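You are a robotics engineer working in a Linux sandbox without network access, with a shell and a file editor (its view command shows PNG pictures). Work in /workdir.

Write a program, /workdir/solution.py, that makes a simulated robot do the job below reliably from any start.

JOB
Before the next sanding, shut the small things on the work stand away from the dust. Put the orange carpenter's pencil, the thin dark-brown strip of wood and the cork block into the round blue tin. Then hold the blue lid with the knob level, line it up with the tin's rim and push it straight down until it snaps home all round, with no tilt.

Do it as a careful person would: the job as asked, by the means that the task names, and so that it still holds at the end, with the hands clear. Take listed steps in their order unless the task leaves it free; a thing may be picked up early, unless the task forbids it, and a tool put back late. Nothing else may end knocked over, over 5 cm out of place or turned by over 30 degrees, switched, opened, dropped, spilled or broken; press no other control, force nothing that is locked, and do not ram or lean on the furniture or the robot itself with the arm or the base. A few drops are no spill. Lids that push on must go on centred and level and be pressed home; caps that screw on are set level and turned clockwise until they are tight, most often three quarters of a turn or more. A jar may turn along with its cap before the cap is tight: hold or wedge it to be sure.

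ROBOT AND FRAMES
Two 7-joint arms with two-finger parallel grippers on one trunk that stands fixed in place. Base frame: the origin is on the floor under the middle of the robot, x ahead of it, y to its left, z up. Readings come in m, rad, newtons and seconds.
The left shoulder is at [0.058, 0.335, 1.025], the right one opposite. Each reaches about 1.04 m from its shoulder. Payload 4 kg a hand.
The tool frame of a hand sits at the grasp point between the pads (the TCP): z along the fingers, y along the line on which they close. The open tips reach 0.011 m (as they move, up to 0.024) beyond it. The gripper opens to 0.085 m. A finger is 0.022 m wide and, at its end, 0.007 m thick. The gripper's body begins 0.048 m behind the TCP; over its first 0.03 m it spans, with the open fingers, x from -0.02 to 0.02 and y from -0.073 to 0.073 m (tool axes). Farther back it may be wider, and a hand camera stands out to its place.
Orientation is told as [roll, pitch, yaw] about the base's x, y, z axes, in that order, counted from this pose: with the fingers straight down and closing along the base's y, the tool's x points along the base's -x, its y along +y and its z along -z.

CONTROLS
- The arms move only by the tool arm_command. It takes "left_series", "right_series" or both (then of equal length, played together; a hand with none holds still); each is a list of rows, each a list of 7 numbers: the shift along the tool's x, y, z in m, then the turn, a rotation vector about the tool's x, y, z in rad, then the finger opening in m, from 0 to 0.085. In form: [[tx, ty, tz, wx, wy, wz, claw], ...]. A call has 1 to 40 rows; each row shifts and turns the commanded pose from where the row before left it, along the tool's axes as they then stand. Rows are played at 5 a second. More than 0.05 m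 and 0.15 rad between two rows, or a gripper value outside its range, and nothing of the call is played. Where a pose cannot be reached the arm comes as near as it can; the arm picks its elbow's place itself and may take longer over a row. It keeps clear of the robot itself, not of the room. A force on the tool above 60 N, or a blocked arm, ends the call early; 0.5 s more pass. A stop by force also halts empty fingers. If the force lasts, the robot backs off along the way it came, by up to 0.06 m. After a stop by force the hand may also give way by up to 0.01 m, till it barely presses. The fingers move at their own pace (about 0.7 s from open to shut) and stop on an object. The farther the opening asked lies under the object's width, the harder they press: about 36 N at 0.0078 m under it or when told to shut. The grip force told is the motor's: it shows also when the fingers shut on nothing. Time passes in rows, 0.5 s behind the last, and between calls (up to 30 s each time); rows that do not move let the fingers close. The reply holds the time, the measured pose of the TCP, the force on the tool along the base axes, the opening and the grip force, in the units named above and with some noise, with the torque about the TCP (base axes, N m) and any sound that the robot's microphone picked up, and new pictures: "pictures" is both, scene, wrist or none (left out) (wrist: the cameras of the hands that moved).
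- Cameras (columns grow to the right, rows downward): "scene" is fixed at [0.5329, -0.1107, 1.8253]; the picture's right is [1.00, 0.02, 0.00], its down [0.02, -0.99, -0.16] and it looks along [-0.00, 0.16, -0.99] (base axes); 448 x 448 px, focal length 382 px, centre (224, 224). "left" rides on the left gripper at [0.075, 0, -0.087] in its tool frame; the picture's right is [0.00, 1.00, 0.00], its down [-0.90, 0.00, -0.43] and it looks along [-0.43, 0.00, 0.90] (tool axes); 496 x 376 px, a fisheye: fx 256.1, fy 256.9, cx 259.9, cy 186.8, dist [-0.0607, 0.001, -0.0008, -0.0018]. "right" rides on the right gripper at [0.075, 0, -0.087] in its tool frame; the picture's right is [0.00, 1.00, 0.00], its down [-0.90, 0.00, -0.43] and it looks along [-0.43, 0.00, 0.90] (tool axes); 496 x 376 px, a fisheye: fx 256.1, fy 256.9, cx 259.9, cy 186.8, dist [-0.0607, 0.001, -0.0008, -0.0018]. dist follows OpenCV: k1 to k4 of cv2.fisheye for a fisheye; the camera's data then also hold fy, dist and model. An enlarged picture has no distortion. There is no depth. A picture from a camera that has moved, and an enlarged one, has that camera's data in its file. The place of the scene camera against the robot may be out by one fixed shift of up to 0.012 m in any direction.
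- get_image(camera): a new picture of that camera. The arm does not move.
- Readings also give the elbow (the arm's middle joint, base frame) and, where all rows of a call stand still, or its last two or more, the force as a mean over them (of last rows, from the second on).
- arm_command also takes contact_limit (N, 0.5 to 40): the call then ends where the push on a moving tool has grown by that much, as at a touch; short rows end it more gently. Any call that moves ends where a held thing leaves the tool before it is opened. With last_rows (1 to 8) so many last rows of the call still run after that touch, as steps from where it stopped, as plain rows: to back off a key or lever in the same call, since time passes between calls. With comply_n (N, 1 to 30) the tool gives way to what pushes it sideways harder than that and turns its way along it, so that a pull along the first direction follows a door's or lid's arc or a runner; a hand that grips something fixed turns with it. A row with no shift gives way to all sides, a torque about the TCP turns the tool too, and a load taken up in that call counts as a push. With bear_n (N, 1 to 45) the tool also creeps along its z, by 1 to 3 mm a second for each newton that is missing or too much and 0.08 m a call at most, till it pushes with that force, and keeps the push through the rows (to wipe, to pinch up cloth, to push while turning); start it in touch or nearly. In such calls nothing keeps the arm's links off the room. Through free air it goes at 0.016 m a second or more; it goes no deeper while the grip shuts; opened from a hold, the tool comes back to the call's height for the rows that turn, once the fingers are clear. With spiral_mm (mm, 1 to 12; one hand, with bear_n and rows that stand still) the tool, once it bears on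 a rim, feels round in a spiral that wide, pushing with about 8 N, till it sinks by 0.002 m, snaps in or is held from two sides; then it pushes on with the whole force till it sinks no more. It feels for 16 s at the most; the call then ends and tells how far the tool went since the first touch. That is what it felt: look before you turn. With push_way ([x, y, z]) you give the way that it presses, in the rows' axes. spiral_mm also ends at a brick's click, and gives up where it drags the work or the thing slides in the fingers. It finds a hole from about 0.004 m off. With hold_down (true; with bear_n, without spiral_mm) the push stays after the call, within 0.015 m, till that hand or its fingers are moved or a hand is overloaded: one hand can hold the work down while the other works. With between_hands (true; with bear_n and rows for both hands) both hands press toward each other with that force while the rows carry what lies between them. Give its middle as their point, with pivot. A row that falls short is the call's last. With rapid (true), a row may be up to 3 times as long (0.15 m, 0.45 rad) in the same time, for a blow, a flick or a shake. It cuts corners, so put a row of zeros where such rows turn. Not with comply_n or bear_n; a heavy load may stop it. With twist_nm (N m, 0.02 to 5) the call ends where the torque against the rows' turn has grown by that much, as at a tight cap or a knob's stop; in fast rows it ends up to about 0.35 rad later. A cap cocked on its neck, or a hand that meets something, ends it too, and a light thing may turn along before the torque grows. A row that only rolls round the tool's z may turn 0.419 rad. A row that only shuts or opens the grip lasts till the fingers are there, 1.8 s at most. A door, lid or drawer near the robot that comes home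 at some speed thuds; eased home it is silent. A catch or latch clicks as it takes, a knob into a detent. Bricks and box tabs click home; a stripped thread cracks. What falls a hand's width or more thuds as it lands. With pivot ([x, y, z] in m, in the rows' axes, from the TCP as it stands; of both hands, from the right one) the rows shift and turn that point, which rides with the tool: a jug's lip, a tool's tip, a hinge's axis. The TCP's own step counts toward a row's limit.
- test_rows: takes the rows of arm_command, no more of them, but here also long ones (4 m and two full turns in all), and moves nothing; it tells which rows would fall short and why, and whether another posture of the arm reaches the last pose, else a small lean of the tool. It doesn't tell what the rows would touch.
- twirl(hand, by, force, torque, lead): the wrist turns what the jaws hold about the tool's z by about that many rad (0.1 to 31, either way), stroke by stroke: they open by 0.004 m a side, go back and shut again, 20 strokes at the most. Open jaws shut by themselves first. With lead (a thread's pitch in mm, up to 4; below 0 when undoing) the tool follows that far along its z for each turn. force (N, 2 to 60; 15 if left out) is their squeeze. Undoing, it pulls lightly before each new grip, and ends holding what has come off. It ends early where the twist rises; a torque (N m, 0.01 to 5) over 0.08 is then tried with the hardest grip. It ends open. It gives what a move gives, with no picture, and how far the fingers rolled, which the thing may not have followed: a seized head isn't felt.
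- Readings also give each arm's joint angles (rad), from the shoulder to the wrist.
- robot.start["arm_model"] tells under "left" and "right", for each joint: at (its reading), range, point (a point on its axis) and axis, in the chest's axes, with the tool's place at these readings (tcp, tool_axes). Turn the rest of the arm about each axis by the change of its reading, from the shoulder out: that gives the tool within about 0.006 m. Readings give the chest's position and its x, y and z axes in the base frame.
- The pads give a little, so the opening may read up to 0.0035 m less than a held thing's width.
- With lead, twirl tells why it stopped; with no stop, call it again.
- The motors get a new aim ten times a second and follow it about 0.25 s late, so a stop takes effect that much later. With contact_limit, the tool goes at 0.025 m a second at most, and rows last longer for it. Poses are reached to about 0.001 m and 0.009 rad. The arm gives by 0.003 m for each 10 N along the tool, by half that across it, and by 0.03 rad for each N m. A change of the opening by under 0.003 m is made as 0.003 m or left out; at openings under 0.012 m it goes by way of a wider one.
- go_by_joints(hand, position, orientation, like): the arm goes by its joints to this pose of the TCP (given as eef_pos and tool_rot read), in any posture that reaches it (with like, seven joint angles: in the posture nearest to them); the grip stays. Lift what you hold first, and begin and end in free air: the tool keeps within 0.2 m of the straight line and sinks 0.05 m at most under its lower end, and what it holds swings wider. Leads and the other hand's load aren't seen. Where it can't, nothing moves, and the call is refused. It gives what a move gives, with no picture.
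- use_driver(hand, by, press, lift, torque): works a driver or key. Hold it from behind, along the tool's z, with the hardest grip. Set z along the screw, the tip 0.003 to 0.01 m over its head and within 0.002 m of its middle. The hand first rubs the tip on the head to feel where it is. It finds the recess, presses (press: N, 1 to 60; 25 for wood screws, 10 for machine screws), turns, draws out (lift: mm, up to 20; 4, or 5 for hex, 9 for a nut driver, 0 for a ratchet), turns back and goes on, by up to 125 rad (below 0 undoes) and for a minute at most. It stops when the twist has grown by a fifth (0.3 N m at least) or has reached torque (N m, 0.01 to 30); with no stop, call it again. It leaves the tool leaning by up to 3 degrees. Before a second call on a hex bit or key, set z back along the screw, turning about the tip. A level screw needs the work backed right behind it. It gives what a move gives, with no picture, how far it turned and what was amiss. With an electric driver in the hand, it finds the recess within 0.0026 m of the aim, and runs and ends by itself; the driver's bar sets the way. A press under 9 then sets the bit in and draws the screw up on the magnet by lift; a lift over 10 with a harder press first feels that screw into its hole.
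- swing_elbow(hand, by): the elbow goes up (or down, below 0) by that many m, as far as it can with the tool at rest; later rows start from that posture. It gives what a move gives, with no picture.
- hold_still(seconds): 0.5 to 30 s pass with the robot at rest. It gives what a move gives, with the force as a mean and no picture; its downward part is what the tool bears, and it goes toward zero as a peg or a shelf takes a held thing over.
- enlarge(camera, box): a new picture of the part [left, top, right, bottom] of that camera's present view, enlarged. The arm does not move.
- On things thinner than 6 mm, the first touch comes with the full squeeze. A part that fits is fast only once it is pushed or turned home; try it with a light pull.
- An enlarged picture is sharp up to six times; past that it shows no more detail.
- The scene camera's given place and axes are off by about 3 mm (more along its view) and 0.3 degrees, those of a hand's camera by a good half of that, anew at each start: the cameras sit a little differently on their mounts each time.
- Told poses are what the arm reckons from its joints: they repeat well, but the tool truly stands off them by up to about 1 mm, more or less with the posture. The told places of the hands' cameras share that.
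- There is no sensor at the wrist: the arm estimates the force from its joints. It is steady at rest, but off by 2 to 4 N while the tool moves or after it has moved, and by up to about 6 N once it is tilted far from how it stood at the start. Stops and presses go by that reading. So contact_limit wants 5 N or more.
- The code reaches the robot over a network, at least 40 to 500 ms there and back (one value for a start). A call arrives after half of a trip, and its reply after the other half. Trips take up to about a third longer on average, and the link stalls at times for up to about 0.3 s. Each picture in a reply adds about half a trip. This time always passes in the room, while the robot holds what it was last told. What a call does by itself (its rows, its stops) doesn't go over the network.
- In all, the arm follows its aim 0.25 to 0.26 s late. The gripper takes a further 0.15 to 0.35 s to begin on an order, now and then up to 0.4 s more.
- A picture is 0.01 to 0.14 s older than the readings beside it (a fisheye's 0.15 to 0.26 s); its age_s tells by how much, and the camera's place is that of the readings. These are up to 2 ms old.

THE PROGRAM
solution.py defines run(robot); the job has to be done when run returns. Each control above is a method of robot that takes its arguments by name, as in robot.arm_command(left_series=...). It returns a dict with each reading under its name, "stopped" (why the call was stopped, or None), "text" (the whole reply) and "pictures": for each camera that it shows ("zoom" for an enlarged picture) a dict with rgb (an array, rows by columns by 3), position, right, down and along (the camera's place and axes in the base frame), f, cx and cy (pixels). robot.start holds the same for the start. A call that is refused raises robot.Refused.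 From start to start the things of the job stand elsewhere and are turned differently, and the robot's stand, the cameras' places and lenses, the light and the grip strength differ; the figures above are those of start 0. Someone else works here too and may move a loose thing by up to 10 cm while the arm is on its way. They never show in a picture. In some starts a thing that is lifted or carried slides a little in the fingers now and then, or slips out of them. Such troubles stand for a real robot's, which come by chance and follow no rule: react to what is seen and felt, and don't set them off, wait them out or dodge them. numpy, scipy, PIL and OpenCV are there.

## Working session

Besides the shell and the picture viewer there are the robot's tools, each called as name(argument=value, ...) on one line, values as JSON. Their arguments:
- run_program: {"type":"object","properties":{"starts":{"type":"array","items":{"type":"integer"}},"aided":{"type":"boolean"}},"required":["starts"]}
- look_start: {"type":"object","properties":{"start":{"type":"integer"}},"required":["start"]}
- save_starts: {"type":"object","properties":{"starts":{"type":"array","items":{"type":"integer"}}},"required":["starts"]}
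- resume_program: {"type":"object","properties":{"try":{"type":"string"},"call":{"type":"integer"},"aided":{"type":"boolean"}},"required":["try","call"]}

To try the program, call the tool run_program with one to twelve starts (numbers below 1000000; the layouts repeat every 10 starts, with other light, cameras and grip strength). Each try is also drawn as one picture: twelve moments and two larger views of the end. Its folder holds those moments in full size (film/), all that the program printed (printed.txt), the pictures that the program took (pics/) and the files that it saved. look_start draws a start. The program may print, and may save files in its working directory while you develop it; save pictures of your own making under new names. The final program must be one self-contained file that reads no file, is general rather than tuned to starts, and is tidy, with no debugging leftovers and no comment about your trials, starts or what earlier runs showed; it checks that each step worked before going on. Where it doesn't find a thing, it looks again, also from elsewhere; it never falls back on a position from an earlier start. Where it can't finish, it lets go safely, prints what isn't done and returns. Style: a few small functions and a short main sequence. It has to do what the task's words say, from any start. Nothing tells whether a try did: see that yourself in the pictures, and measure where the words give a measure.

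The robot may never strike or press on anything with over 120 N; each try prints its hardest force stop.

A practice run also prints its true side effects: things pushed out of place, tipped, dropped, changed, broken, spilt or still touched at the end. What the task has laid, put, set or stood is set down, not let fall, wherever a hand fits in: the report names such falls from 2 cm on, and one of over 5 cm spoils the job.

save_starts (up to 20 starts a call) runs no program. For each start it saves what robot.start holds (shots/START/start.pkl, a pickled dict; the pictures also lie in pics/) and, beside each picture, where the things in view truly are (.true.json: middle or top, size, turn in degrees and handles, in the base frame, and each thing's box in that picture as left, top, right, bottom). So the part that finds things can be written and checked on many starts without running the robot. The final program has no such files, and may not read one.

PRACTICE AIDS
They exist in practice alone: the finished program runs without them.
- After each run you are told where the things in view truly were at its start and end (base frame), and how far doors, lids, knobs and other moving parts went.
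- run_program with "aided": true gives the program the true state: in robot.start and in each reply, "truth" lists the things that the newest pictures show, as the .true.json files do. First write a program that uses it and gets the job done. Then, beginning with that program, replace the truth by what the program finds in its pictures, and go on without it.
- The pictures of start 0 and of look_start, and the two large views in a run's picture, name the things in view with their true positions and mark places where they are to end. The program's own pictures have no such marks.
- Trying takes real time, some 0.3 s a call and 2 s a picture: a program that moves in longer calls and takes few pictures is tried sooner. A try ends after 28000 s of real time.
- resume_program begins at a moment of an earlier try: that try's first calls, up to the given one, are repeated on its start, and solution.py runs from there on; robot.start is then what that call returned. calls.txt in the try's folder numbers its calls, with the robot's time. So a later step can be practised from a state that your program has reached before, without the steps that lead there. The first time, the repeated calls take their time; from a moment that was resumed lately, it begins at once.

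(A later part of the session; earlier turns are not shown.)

View /workdir/pics/a.png

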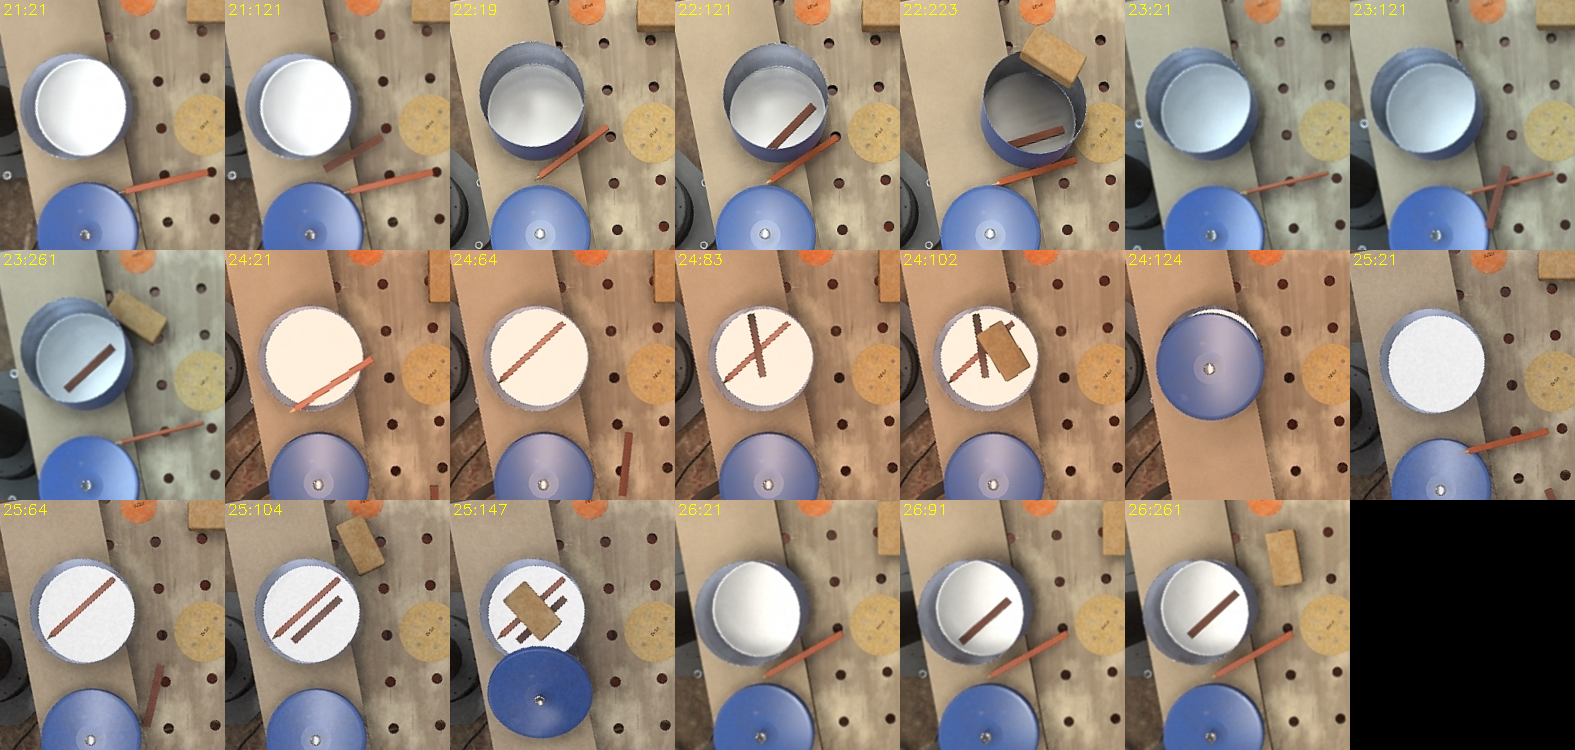

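```bash
cd /workdir && f(){ awk -v a=$2 -v b=$3 '/^[0-9]/{n=$1} n>=a&&n<=b' runs/011_start$1/log.txt | grep -v "$4" | sed 's/ (right hand).*//; s/^        /  /' | cut -c1-150; }; echo 21; f 21 30 39 'T \(strip\|cork\|lid\|tin\)'; echo 22; f 22 29 39 'T \(strip\|cork\|lid\)'; echo 25; f 25 175 236 'T \(strip\|cork\|pencil\)\|park\|picture'
```

```text
21
30 78 r go<hover<take [0.6022, -0.1427, 0.9788] [0.003, -0.006, -2.934] F [1.5, 1.1, -0.8] g 0.0352
31 look<take<put_away picture right
  = see_bar [ 0.6158 -0.1463  0.8011] 0.2166 [0.17  0.013 0.007] 0.9375
32 80 r go<hover<take [0.6152, -0.1464, 0.9604] [0.002, 0.002, -2.923] F [0.8, -0.5, -0.4] g 0.0352
33 85 r go<take<put_away [0.6152, -0.1463, 0.8415] [0.002, 0.002, -2.923] F [1.8, 0.6, -1.8] g 0.0352
34 look<take<put_away picture right
  = see_bar [ 0.6172 -0.147   0.7936] 0.2154 [0.17  0.013 0.007] 0.85
35 87 r go<take<put_away [0.6175, -0.1477, 0.8334] [-0.007, 0.0, -2.932] F [0.8, -1.2, -2.5] g 0.0352
36 90 r feel<take<put_away [0.618, -0.1465, 0.8036] [-0.007, 0.0, -2.932] F [0.8, -0.5, -0.3] g 0.0352
37 91 r take<put_away [0.6178, -0.1465, 0.8053] [-0.007, 0.002, -2.932] F [0.8, 0.1, -0.6] g 0.0352
38 92 r grip<take<put_away [0.6178, -0.1465, 0.8053] [-0.007, 0.002, -2.932] F [0.9, 0.2, -0.6] g 0.0
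39 94 r grip<let_go<take [0.6177, -0.1465, 0.8053] [-0.007, 0.002, -2.932] F [0.8, 0.1, -0.6] g 0.012
## Setback: the fingers did not get hold of the pencil
22
29 look<take<put_away picture right
  = see_bar [ 0.5148 -0.028   0.7777] 0.6235 [0.17  0.013 0.007] 0.9625
30 83 r go<hover<take [0.5151, -0.0268, 0.9581] [0.002, -0.004, -2.518] F [0.6, 0.0, 0.0] g 0.0348
31 90 r go<take<put_away [0.5136, -0.0252, 0.8192] [-0.002, 0.011, -2.515] F [-0.5, 1.2, 3.2] g 0.0351
  T tin [0.441, 0.049, 0.816] 180.0 0
32 look<take<put_away picture right
  = see_bar [ 0.5151 -0.0284  0.7786] 0.623 [0.17  0.013 0.007] 0.95
33 92 r go<take<put_away [0.5159, -0.0283, 0.8191] [0.002, 0.0, -2.524] F [-2.2, 2.0, 3.8] g 0.0351
  T tin [0.445, 0.048, 0.816] 178.0 0
34 94 r feel<take<put_away [0.5155, -0.0293, 0.8104] [0.003, -0.005, -2.526] F [-1.9, 0.6, 0.2] g 0.0348 stopped in row 5
  T pencil [0.517, -0.031, 0.777] -143.0 0
  T tin [0.448, 0.047, 0.816] 178.0 0
35 95 r take<put_away [0.516, -0.0303, 0.8126] [0.001, -0.004, -2.526] F [-1.6, 0.2, -1.5] g 0.0348
  T pencil [0.518, -0.032, 0.777] -143.0 0
36 97 r grip<take<put_away [0.5163, -0.0306, 0.8124] [0.001, -0.004, -2.526] F [1.1, 1.2, -1.5] g 0.0033
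  T pencil [0.523, -0.039, 0.777] -144.0 0
  T tin [0.471, 0.052, 0.816] 164.0 0
37 98 r grip<let_go<take [0.5159, -0.0299, 0.8124] [0.003, -0.005, -2.527] F [-0.3, 1.1, -1.5] g 0.0159
  T tin [0.471, 0.053, 0.816] 164.0 0
## Setback: the fingers did not get hold of the pencil
38 101 r rise<park [0.5171, -0.0309, 1.0295] [-0.002, -0.007, -2.527] F [-0.3, 0.5, 0.1] g 0.0159
39 107 r park [0.4499, -0.6002, 1.0493] [0.0, 0.002, -2.253] F [0.1, 1.1, -0.7] g 0.0159
25
  = see_lid [ 0.4005 -0.1481  0.787 ] [0. 0. 1.] 0.8667
176 371 r go<take<shut_tin [0.4002, -0.1482, 0.8499] [0.0, 0.006, -2.253] F [-1.2, -0.8, 0.0] g 0.0433
177 375 r feel<take<shut_tin [0.4006, -0.1485, 0.8145] [0.0, 0.004, -2.253] F [0.3, 0.1, 0.5] g 0.0433 stopped in row 14
178 376 r take<shut_tin [0.4003, -0.1484, 0.8184] [0.0, 0.004, -2.253] F [-0.5, 1.1, -0.5] g 0.0433
179 377 r grip<take<shut_tin [0.4006, -0.1482, 0.8179] [0.002, -0.002, -2.253] F [-1.7, 0.8, 0.4] g 0.0211
  T lid [0.4, -0.149, 0.791] 179.0 0
  = see_lid [ 0.4005 -0.1474  0.7876] [0. 0. 1.] 0.7444
181 378 r rise<shut_tin [0.3994, -0.1487, 0.9267] [0.002, -0.002, -2.253] F [-0.8, 0.2, -1.8] g 0.0211
  T lid [0.399, -0.149, 0.9] 179.0 0
182 380 r go<hover<shut_tin [0.3893, 0.1024, 0.9254] [0.002, -0.004, -2.253] F [-0.8, -1.2, -0.4] g 0.0211
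  T lid [0.389, 0.101, 0.898] 179.0 0
  T lid [0.391, 0.102, 0.899] 179.0 0
  = see_lid [0.3902 0.1035 0.8956] [0. 0. 1.] 0.7444
184 381 r go<line_up<lower_onto_rim [0.3896, 0.1003, 0.9115] [0.002, 0.002, -2.253] F [0.0, 0.2, -0.4] g 0.0211
  T lid [0.39, 0.1, 0.884] 179.0 0
  = see_lid [0.3898 0.1008 0.8814] [0. 0. 1.] 0.7444
186 383 r go<line_up<lower_onto_rim [0.3899, 0.1025, 0.9121] [0.002, 0.002, -2.253] F [-0.8, -0.5, -0.8] g 0.0211
  T lid [0.39, 0.102, 0.885] 179.0 0
  = see_lid [0.3902 0.1032 0.882 ] [0. 0. 1.] 0.7444
188 384 r go<line_up<lower_onto_rim [0.389, 0.1011, 0.9105] [0.002, 0.002, -2.253] F [-1.0, 0.8, -0.8] g 0.0211
  T lid [0.389, 0.101, 0.883] 179.0 0
  T lid [0.389, 0.1, 0.884] 179.0 0
  = see_lid [0.3889 0.1019 0.8806] [0. 0. 1.] 0.7444
190 385 r go<line_up<lower_onto_rim [0.3901, 0.1015, 0.9122] [0.002, 0.002, -2.253] F [0.0, 0.5, -1.4] g 0.0211
  T lid [0.391, 0.101, 0.885] 179.0 0
  = see_lid [0.3907 0.1022 0.8826] [0. 0. 1.] 0.7444
192 386 r go<line_up<lower_onto_rim [0.3887, 0.1012, 0.9107] [0.002, 0.002, -2.253] F [1.1, 0.4, -1.6] g 0.0211
  T lid [0.389, 0.1, 0.883] 179.0 0
  = see_lid [0.3886 0.1017 0.8802] [0. 0. 1.] 0.7444
194 387 r go<line_up<lower_onto_rim [0.3902, 0.1014, 0.9111] [0.002, 0.0, -2.253] F [0.6, -0.2, -1.0] g 0.0211
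  T lid [0.39, 0.101, 0.884] 179.0 0
## Setback: the lid does not come into line with the rim
195 388 r rise<put_back [0.3901, 0.1018, 0.9314] [0.002, 0.0, -2.253] F [0.5, 1.2, -2.2] g 0.0211
  T lid [0.39, 0.101, 0.904] 179.0 0
196 390 r put_back [0.4004, -0.1498, 0.9316] [0.004, 0.002, -2.253] F [-0.2, 2.0, -1.9] g 0.0211
  T lid [0.4, -0.15, 0.905] 179.0 0
197 397 r feel<put_back [0.401, -0.1491, 0.8177] [0.004, 0.002, -2.252] F [-1.4, 0.0, 2.0] g 0.0211 stopped in row 32
  T lid [0.401, -0.15, 0.791] 180.0 0
198 398 r grip<let_go<put_back [0.4011, -0.149, 0.8177] [0.004, 0.002, -2.253] F [-0.5, -0.4, 1.5] g 0.0328
202 409 r go<look_into_tin<shut_tin [0.3877, 0.1006, 0.9181] [0.005, -0.002, -2.25] F [0.1, 0.8, -0.3] g 0.0846
  = see_rim [0.3903 0.1024 0.8605]
204 412 r go<hover<take [0.4011, -0.1564, 0.9789] [-0.002, 0.0, -2.25] F [-0.2, 1.3, 0.0] g 0.0429
  = see_lid [ 0.401  -0.1485  0.7849] [0. 0. 1.] 1.0
206 413 r go<hover<take [0.4004, -0.1483, 0.9602] [-0.002, -0.002, -2.25] F [-0.5, -0.5, 0.4] g 0.0429
207 418 r go<take<shut_tin [0.401, -0.1491, 0.8483] [-0.002, 0.0, -2.25] F [0.8, 0.3, 0.6] g 0.0429
  = see_lid [ 0.4008 -0.1482  0.787 ] [0. 0. 1.] 0.8667
209 420 r go<take<shut_tin [0.401, -0.149, 0.8487] [0.007, 0.001, -2.25] F [0.4, 1.0, 0.3] g 0.0429
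210 423 r feel<take<shut_tin [0.4009, -0.1487, 0.8148] [0.005, 0.002, -2.25] F [-0.5, -0.2, 0.8] g 0.0429 stopped in row 14
211 424 r take<shut_tin [0.3997, -0.1485, 0.8185] [0.007, 0.002, -2.25] F [0.5, 0.4, -1.6] g 0.0429
212 426 r grip<take<shut_tin [0.4, -0.1484, 0.8187] [0.007, 0.002, -2.25] F [-0.4, 1.5, -0.2] g 0.0211
  T lid [0.4, -0.149, 0.791] 180.0 0
  = see_lid [ 0.4    -0.1475  0.7876] [0. 0. 1.] 0.7444
214 428 r rise<shut_tin [0.4003, -0.1485, 0.9254] [0.007, 0.002, -2.25] F [-0.6, 0.2, -0.6] g 0.0211
  T lid [0.4, -0.149, 0.898] 180.0 0
215 430 r go<hover<shut_tin [0.3899, 0.1028, 0.9254] [0.007, 0.0, -2.25] F [0.1, 0.0, -1.5] g 0.0211
  T lid [0.39, 0.102, 0.897] 180.0 0
  = see_lid [0.39   0.1033 0.8943] [0. 0. 1.] 0.7444
217 430 r go<line_up<lower_onto_rim [0.3906, 0.1012, 0.9122] [0.005, 0.002, -2.25] F [-0.3, -0.3, -0.1] g 0.0211
  T lid [0.391, 0.101, 0.884] 180.0 0
  = see_lid [0.3906 0.1024 0.8811] [0. 0. 1.] 0.7444
219 433 r feel<lower_onto_rim<shut_tin [0.3899, 0.1012, 0.8899] [0.007, 0.002, -2.25] F [-0.8, -0.6, -2.1] g 0.0211 heard: snap stopped in row 10
  T lid [0.39, 0.1, 0.862] 180.0 0
220 435 r grip<let_go<press_home [0.3905, 0.1021, 0.8908] [0.007, 0.002, -2.25] F [-0.5, 0.2, -0.3] g 0.0328 heard: pop
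  T tin [0.39, 0.101, 0.816] -180.0 0
  T lid [0.391, 0.101, 0.863] 180.0 0
221 436 r rise<shut_tin [0.39, 0.1015, 0.9413] [0.005, 0.002, -2.249] F [-0.2, 0.6, -1.9] g 0.0328
## Setback: the lid does not sit home
225 447 r go<hover<take [0.3908, 0.0991, 0.9831] [0.0, 0.0, -2.255] F [-1.1, -0.1, 0.2] g 0.0429
  = see_lid [0.39   0.1023 0.8578] [0. 0. 1.] 0.8889
227 448 r go<hover<take [0.3905, 0.1024, 0.9614] [-0.002, 0.002, -2.247] F [-0.8, 0.2, -0.4] g 0.0429
228 450 r go<take<shut_tin [0.3897, 0.1026, 0.9192] [-0.004, 0.003, -2.247] F [-1.0, 0.7, 0.3] g 0.0429
  = see_lid [0.3902 0.1022 0.8595] [0. 0. 1.] 0.8611
230 451 r go<take<shut_tin [0.3904, 0.1021, 0.9218] [-0.002, -0.005, -2.255] F [-0.4, 2.3, -0.9] g 0.0429
231 454 r feel<take<shut_tin [0.3905, 0.1022, 0.8866] [-0.002, -0.005, -2.255] F [0.2, 1.0, -1.0] g 0.0429 heard: snap stopped in row 14
  T lid [0.39, 0.101, 0.862] 180.0 0
232 455 r take<shut_tin [0.3903, 0.1018, 0.8906] [-0.002, -0.005, -2.255] F [-0.4, 1.4, -1.5] g 0.0429
233 456 r grip<take<shut_tin [0.39, 0.1021, 0.891] [0.005, -0.003, -2.257] F [0.7, 1.1, -0.4] g 0.0211
  = see_lid [0.3898 0.1024 0.8587] [0. 0. 1.] 0.75
235 458 r grip<let_go<press_home [0.39, 0.1021, 0.891] [0.005, -0.005, -2.255] F [0.3, 1.4, -0.9] g 0.0328
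236 459 r rise<shut_tin [0.3898, 0.1018, 0.9409] [0.005, -0.003, -2.255] F [-0.6, 1.3, -0.3] g 0.0328
```

```bash
cd /workdir && ls && cat build.sh && cat dev/head.py dev/vision.py
```

```text
build.sh
dev
mont.py
moved.py
pics
runs
shots
solution.py
start0
summ.py
tab.py
#!/bin/sh
cd /workdir; cat dev/head.py dev/vision.py dev/robot.py "$@" > solution.py; python3 -c "import solution" && wc -l solution.py
"""Put the pencil, the wood strip and the cork block into the blue tin and snap its lid on."""
from collections import namedtuple

import cv2
import numpy as np
from numpy.linalg import norm
from scipy.optimize import least_squares
from scipy.spatial.transform import Rotation

# Colours are ranges of (redness, warmth, brightness), in log units against bare wood.
ORANGE = ((0.13, 0.60), (0.20, 1.00), (-0.36, 0.40))
DARK_BROWN = ((0.13, 0.50), (0.10, 0.65), (-0.90, -0.32))
REDDISH = ((0.14, 0.60), (-0.05, 1.10), (-1.60, 0.40))
TAN = ((-0.135, 0.02), (0.16, 0.52), (-0.85, 0.40))
BLUE = ((-0.15, 0.60), (-1.60, -0.48), (-1.80, 0.70))
METAL = ((-0.08, 0.28), (-0.54, -0.06), (-1.00, 1.00))

# A small thing: the ways it can lie (length, width, height); its colour from afar, and the wider
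# range that it shows in the hand's shadow or in the tin; its place in the tin, as a yaw and a
# sideways offset from the middle. The two bars lie side by side and the cork across them.
Thing = namedtuple("Thing", "name sizes colour close_colour yaw offset")
THINGS = [
    Thing("pencil", [(0.170, 0.013, 0.007)], ORANGE, REDDISH, -2.4, -0.015),
    Thing("wood strip", [(0.130, 0.016, 0.006)], DARK_BROWN, REDDISH, -2.4, 0.017),
    Thing("cork block", [(0.110, 0.060, 0.030), (0.110, 0.030, 0.060)], TAN, TAN, -0.83, 0.0),
]
TIN_RADIUS, TIN_DEPTH = 0.098, 0.081
LID_RADIUS = 0.101
LID_SKIRT = 0.0125      # from the lid's foot up to the edge that is seen from above
LID_CROWN = 0.006       # from that edge up to the foot of the knob
LID_OVERLAP = 0.014     # how far the foot of the shut lid lies below the rim
KNOB_WIDTH, KNOB_HEIGHT = 0.021, 0.016

UP = np.array([0.0, 0.0, 1.0])
STAND = ((0.28, 0.95), (-0.65, 0.65))   # x and y range in which things are looked for
CLEARANCE = 0.02        # between the rim and what is carried over it
TRIES = 6

SHOULDER = np.array([0.058, 0.335, 1.025])      # these poses are the left arm's
PARKING = np.array([0.45, 0.60, 1.05])
PARKING_JOINTS = [-0.85, 0.43, -0.38, 1.33, 0.16, 1.41, 1.41]
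LOOKOUTS = np.array([[0.60, 0.32, 1.05], [0.50, 0.05, 1.05]])
EASY_YAW = 2.25         # the wrist rolls freely for a quarter turn either side of this
ARM_REACH, HAND_LENGTH = 0.71, 0.31             # shoulder to wrist, wrist to TCP
WIDE_OPEN = 0.085
FINGERS_DOWN = Rotation.from_rotvec([0.0, np.pi, 0.0])

Bar = namedtuple("Bar", "centre yaw size score")        # centre: the middle of its upper face
Disc = namedtuple("Disc", "centre normal score")
Grasp = namedtuple("Grasp", "foot normal yaw width height")     # foot: between the fingertips


class Setback(Exception):
    """A step did not work out and has to start over."""


# ---------------------------------------------------------------- pictures

def pixels(picture, points):
    """Where points of the base frame lie in a picture."""
    rays = points - picture["position"]
    x, y, z = (rays @ picture[axis] for axis in ("right", "down", "along"))
    if "dist" in picture:
        radius = np.hypot(x, y) + 1e-12
        angle = np.minimum(np.arctan2(radius, z), 1.45)
        scale = angle * np.polyval([*picture["dist"][::-1], 1.0], angle ** 2) / radius
    else:
        scale = 1.0 / np.maximum(z, 1e-3)
    return np.stack([picture["f"] * scale * x + picture["cx"],
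                     picture.get("fy", picture["f"]) * scale * y + picture["cy"]], -1) - 0.5


def sample(image, at):
    at = at.astype(np.float32)
    return cv2.remap(image.astype(np.float32), at[..., 0], at[..., 1], cv2.INTER_LINEAR)


def top_view(picture, image, area, height, step):
    """The image as it lies on a level plane; gives it and the place of each of its cells."""
    xs, ys = (np.arange(low, high, step) for low, high in area)
    plane = np.stack(np.meshgrid(xs, ys, [height], indexing="ij"), -1)[:, :, 0]
    return sample(image, pixels(picture, plane)), plane


def around(point, span):
    return point[:2, None] + np.array([-span, span])


def tints(rgb):
    """Redness (against green), warmth (red against blue) and brightness, in log units."""
    return np.log(rgb) @ np.array([[1, -2, 1], [1, 0, -1], [1 / 3, 1 / 3, 1 / 3]]).T


def balanced(picture):
    """The picture divided by the colour of the bare wood, the commonest warm tone in it."""
    rgb = cv2.GaussianBlur(picture["rgb"].astype(np.float32), (0, 0), 0.6) + 8.0
    colours = rgb[::3, ::3].reshape(-1, 3)
    tint = tints(colours)
    wood, window = np.array([170.0, 150.0, 125.0]), (0.15, 0.22, 0.50)
    for _ in range(5):
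        near = np.all(np.abs(tint - tints(wood)) < window, axis=1)
        if near.any():
            wood, window = np.median(colours[near], axis=0), (0.05, 0.10, 0.35)
    return rgb / wood


def likeness(picture, colour):
    """1 where a pixel lies within a colour's ranges, falling softly to 0 outside them."""
    low, high = np.transpose(colour)
    tint = tints(balanced(picture))
    inside = np.minimum(tint - low, high - tint) / (high - low)
    return np.clip(0.5 + 4.0 * inside.min(axis=-1), 0.0, 1.0)


def blue_excess(picture):
    """About 0 on wood and in the dark, higher on bare metal, highest on blue paint."""
    rgb = balanced(picture)
    return rgb[..., 2] - rgb[..., 0]


# ---------------------------------------------------------------- rough search

def grid(extent, step):
    axis = step * np.arange(-int(extent / step), int(extent / step) + 1)
    return np.meshgrid(axis, axis, indexing="ij")


def weights(*zones):
    """A template that sums the means over some (weight, mask) zones."""
    return sum(weight * mask / max(mask.sum(), 1) for weight, mask in zones).astype(np.float32)


def bar_template(size, yaw, step):
    """Rewards a filled bar, its ends most, and penalises what goes on beyond its sides or ends."""
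    x, y = grid(np.hypot(*size[:2]) / 2 + 0.018, step)
    along = np.abs(x * np.cos(yaw) + y * np.sin(yaw)) - size[0] / 2
    across = np.abs(y * np.cos(yaw) - x * np.sin(yaw)) - size[1] / 2
    body = (along < 0) & (across < -0.001)
    return weights((0.5, body), (0.5, body & (along > -0.02)),
                   (-1.0, (along < 0) & (np.abs(across - 0.007) < 0.004)),
                   (-0.8, (across < 0) & (np.abs(along - 0.011) < 0.006)))


def best_match(picture, image, area, height, step, templates):
    """Slide templates over the top view of an area; gives (score, place, index)."""
    half = max(map(len, templates)) // 2
    view, plane = top_view(picture, image, np.add(area, [-half * step, half * step]), height, step)
    matches = []
    for index, template in enumerate(templates):
        _, score, _, (col, row) = cv2.minMaxLoc(cv2.matchTemplate(view, template, cv2.TM_CCORR))
        matches.append((score, plane[row + len(template) // 2, col + len(template) // 2], index))
    return max(matches, key=lambda match: match[0])


def find_bar(picture, colour, sizes, area, height, step=0.003):
    """The best match for a bar in an area, taking its top to lie at about this height."""
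    poses = [(size, yaw) for size in sizes for yaw in np.radians(np.arange(0, 180, 4))]
    score, centre, index = best_match(picture, likeness(picture, colour), area, height, step,
                                      [bar_template(size, yaw, step) for size, yaw in poses])
    return Bar(centre, poses[index][1], poses[index][0], score)


def find_disc(picture, colour, radius, area, heights, step=0.004):
    """The best match for a level disc in an area, at one of these heights."""
    beyond = np.hypot(*grid(radius + 0.02, step)) - radius
    template = weights((1.0, np.abs(beyond + 0.015) < 0.015), (-1.0, np.abs(beyond - 0.01) < 0.006))
    image = likeness(picture, colour)
    score, centre, _ = max((best_match(picture, image, area, height, step, [template])
                            for height in heights), key=lambda match: match[0])
    return Disc(centre, UP, score)


# ---------------------------------------------------------------- close measuring

def fit_outline(picture, image, outline, values, widths, least):
    """Move an outline onto the edges where the image falls by at least `least` going outward.

    outline(values) gives points and outward normals. The edges are sought within each of
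    `widths` in turn. Gives the fitted values and which points of the outline lie on an edge.
    """
    for width in widths:
        points, normals = outline(values)
        base = pixels(picture, points)
        way = pixels(picture, points + 0.001 * normals) - base
        run = pixels(picture, points + 0.001 * np.cross(UP, normals)) - base
        across = np.stack([run[:, 1], -run[:, 0]], -1)
        across *= np.sign(np.sum(across * way, axis=1))[:, None]
        across /= norm(across, axis=1)[:, None] + 1e-12
        span = min(int(1000 * width * np.median(norm(way, axis=1))) + 4, 100)
        edges, strength = steepest_falls(image, base, across, span)
        seen, start = strength > least, np.array(values, float)

        def misses(trial):
            return np.sum((pixels(picture, outline(trial)[0]) - edges) * across, axis=1)

        values = least_squares(lambda trial: np.r_[misses(trial)[seen], 20 * (trial - start)],
                               start, loss="cauchy", f_scale=max(0.4, 100 * width), x_scale="jac").x
    return values, seen & (np.abs(misses(values)) < 1.2)


def steepest_falls(image, points, ways, span):
    """Where and by how much the image falls most, within `span` pixels of each point."""
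    steps = np.arange(-span, span + 0.1, 0.5)
    profile = sample(image, points[:, None] + steps[:, None] * ways[:, None])
    fall = cv2.GaussianBlur(profile[:, :-6] - profile[:, 6:], (5, 1), 1.0)
    peak = np.argmax(fall[:, 1:-1], axis=1) + 1
    before, at, after = (fall[np.arange(len(points)), peak + shift] for shift in (-1, 0, 1))
    between = np.clip((before - after) / np.minimum(2 * (before - 2 * at + after), -1e-6), -1, 1)
    return points + (steps[peak + 3] + 0.5 * between)[:, None] * ways, at


def fit_bar(picture, colour, bar):
    """Refine a bar on its edges; its known length gives its height. None if it doesn't fit."""
    spread = np.linspace(-0.7, 0.7, 20)
    sides = np.repeat([[1, 0], [-1, 0], [0, 1], [0, -1]], len(spread), axis=0)
    places = sides + np.tile(spread, 4)[:, None] * np.abs(sides[:, ::-1])

    def outline(values):
        axes = Rotation.from_rotvec(values[3] * UP).as_matrix()[:, :2].T
        return values[:3] + (places * (bar.size[0] / 2, values[4] / 2)) @ axes, sides @ axes

    values, on_edge = fit_outline(picture, likeness(picture, colour), outline,
                                  [*bar.centre, bar.yaw, bar.size[1]], (0.015, 0.006, 0.002), 0.15)
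    support = on_edge.reshape(4, -1).mean(axis=1)
    fits = (support.min() > 0.15 and support.mean() > 0.5 and 0.8 < values[4] / bar.size[1] < 1.3
            and abs(values[2] - bar.centre[2]) < 0.035)
    return Bar(values[:3], values[3], bar.size, support.mean()) if fits else None


def fit_disc(picture, disc, radius, least, tilting):
    """Refine a circle on its edge; its known radius gives its height. None if it doesn't fit."""
    angles = np.linspace(0, 2 * np.pi, 180, endpoint=False)
    ring = np.stack([np.cos(angles), np.sin(angles), 0 * angles], -1)

    def lean(values):
        return Rotation.from_rotvec([*values[3:], 0.0] if tilting else np.zeros(3))

    def outline(values):
        normals = lean(values).apply(ring)
        return values[:3] + radius * normals, normals

    start = [*disc.centre, *(swing(UP, disc.normal).as_rotvec()[:2] if tilting else ())]
    values, on_edge = fit_outline(picture, blue_excess(picture), outline, start,
                                  (0.03, 0.012, 0.004, 0.002), least)
    level = lean(values).magnitude() < np.radians(1.2)      # finer than the camera can tell
    normal = UP if level else lean(values).apply(UP)
    return Disc(values[:3], normal, on_edge.mean()) if on_edge.mean() > 0.45 else None


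def swing(start, end):
    """The shortest turn that takes one direction to another."""
    return Rotation.align_vectors([end], [start])[0]


def see_bar(picture, thing, near, span, rises):
    """A thing in a hand's picture, sought around a point and so far above it; or None."""
    for rise in rises:
        bar = find_bar(picture, thing.close_colour, thing.sizes, around(near, span),
                       near[2] + rise, 0.002)
        bar = bar.score > 0.4 and fit_bar(picture, thing.close_colour, bar)
        if bar:
            return bar
    return None


def see_rim(picture, near):
    """The middle of the tin's rim in a hand's picture, or None."""
    rim = find_disc(picture, METAL, TIN_RADIUS, around(near, 0.13),
                    near[2] + np.arange(-0.14, 0.03, 0.02))
    rim = fit_disc(picture, rim, TIN_RADIUS, 0.04, tilting=False)
    return rim and rim.centre


def see_lid(picture, near):
    """The lid's edge in a hand's picture, level or not, or None."""
    lid = find_disc(picture, BLUE, LID_RADIUS, around(near, 0.13),
                    near[2] + np.arange(-0.09, 0.1, 0.015))
    return fit_disc(picture, lid, LID_RADIUS, 0.1, tilting=True)


def floor_cover(picture, colour, rim):
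    """How much of the tin's floor shows a colour, in square metres."""
    view, plane = top_view(picture, likeness(picture, colour), around(rim, TIN_RADIUS),
                           rim[2] - TIN_DEPTH + 0.007, 0.002)
    return np.sum(view[norm(plane[..., :2] - rim[:2], axis=-1) < TIN_RADIUS] > 0.5) * 0.002 ** 2
```

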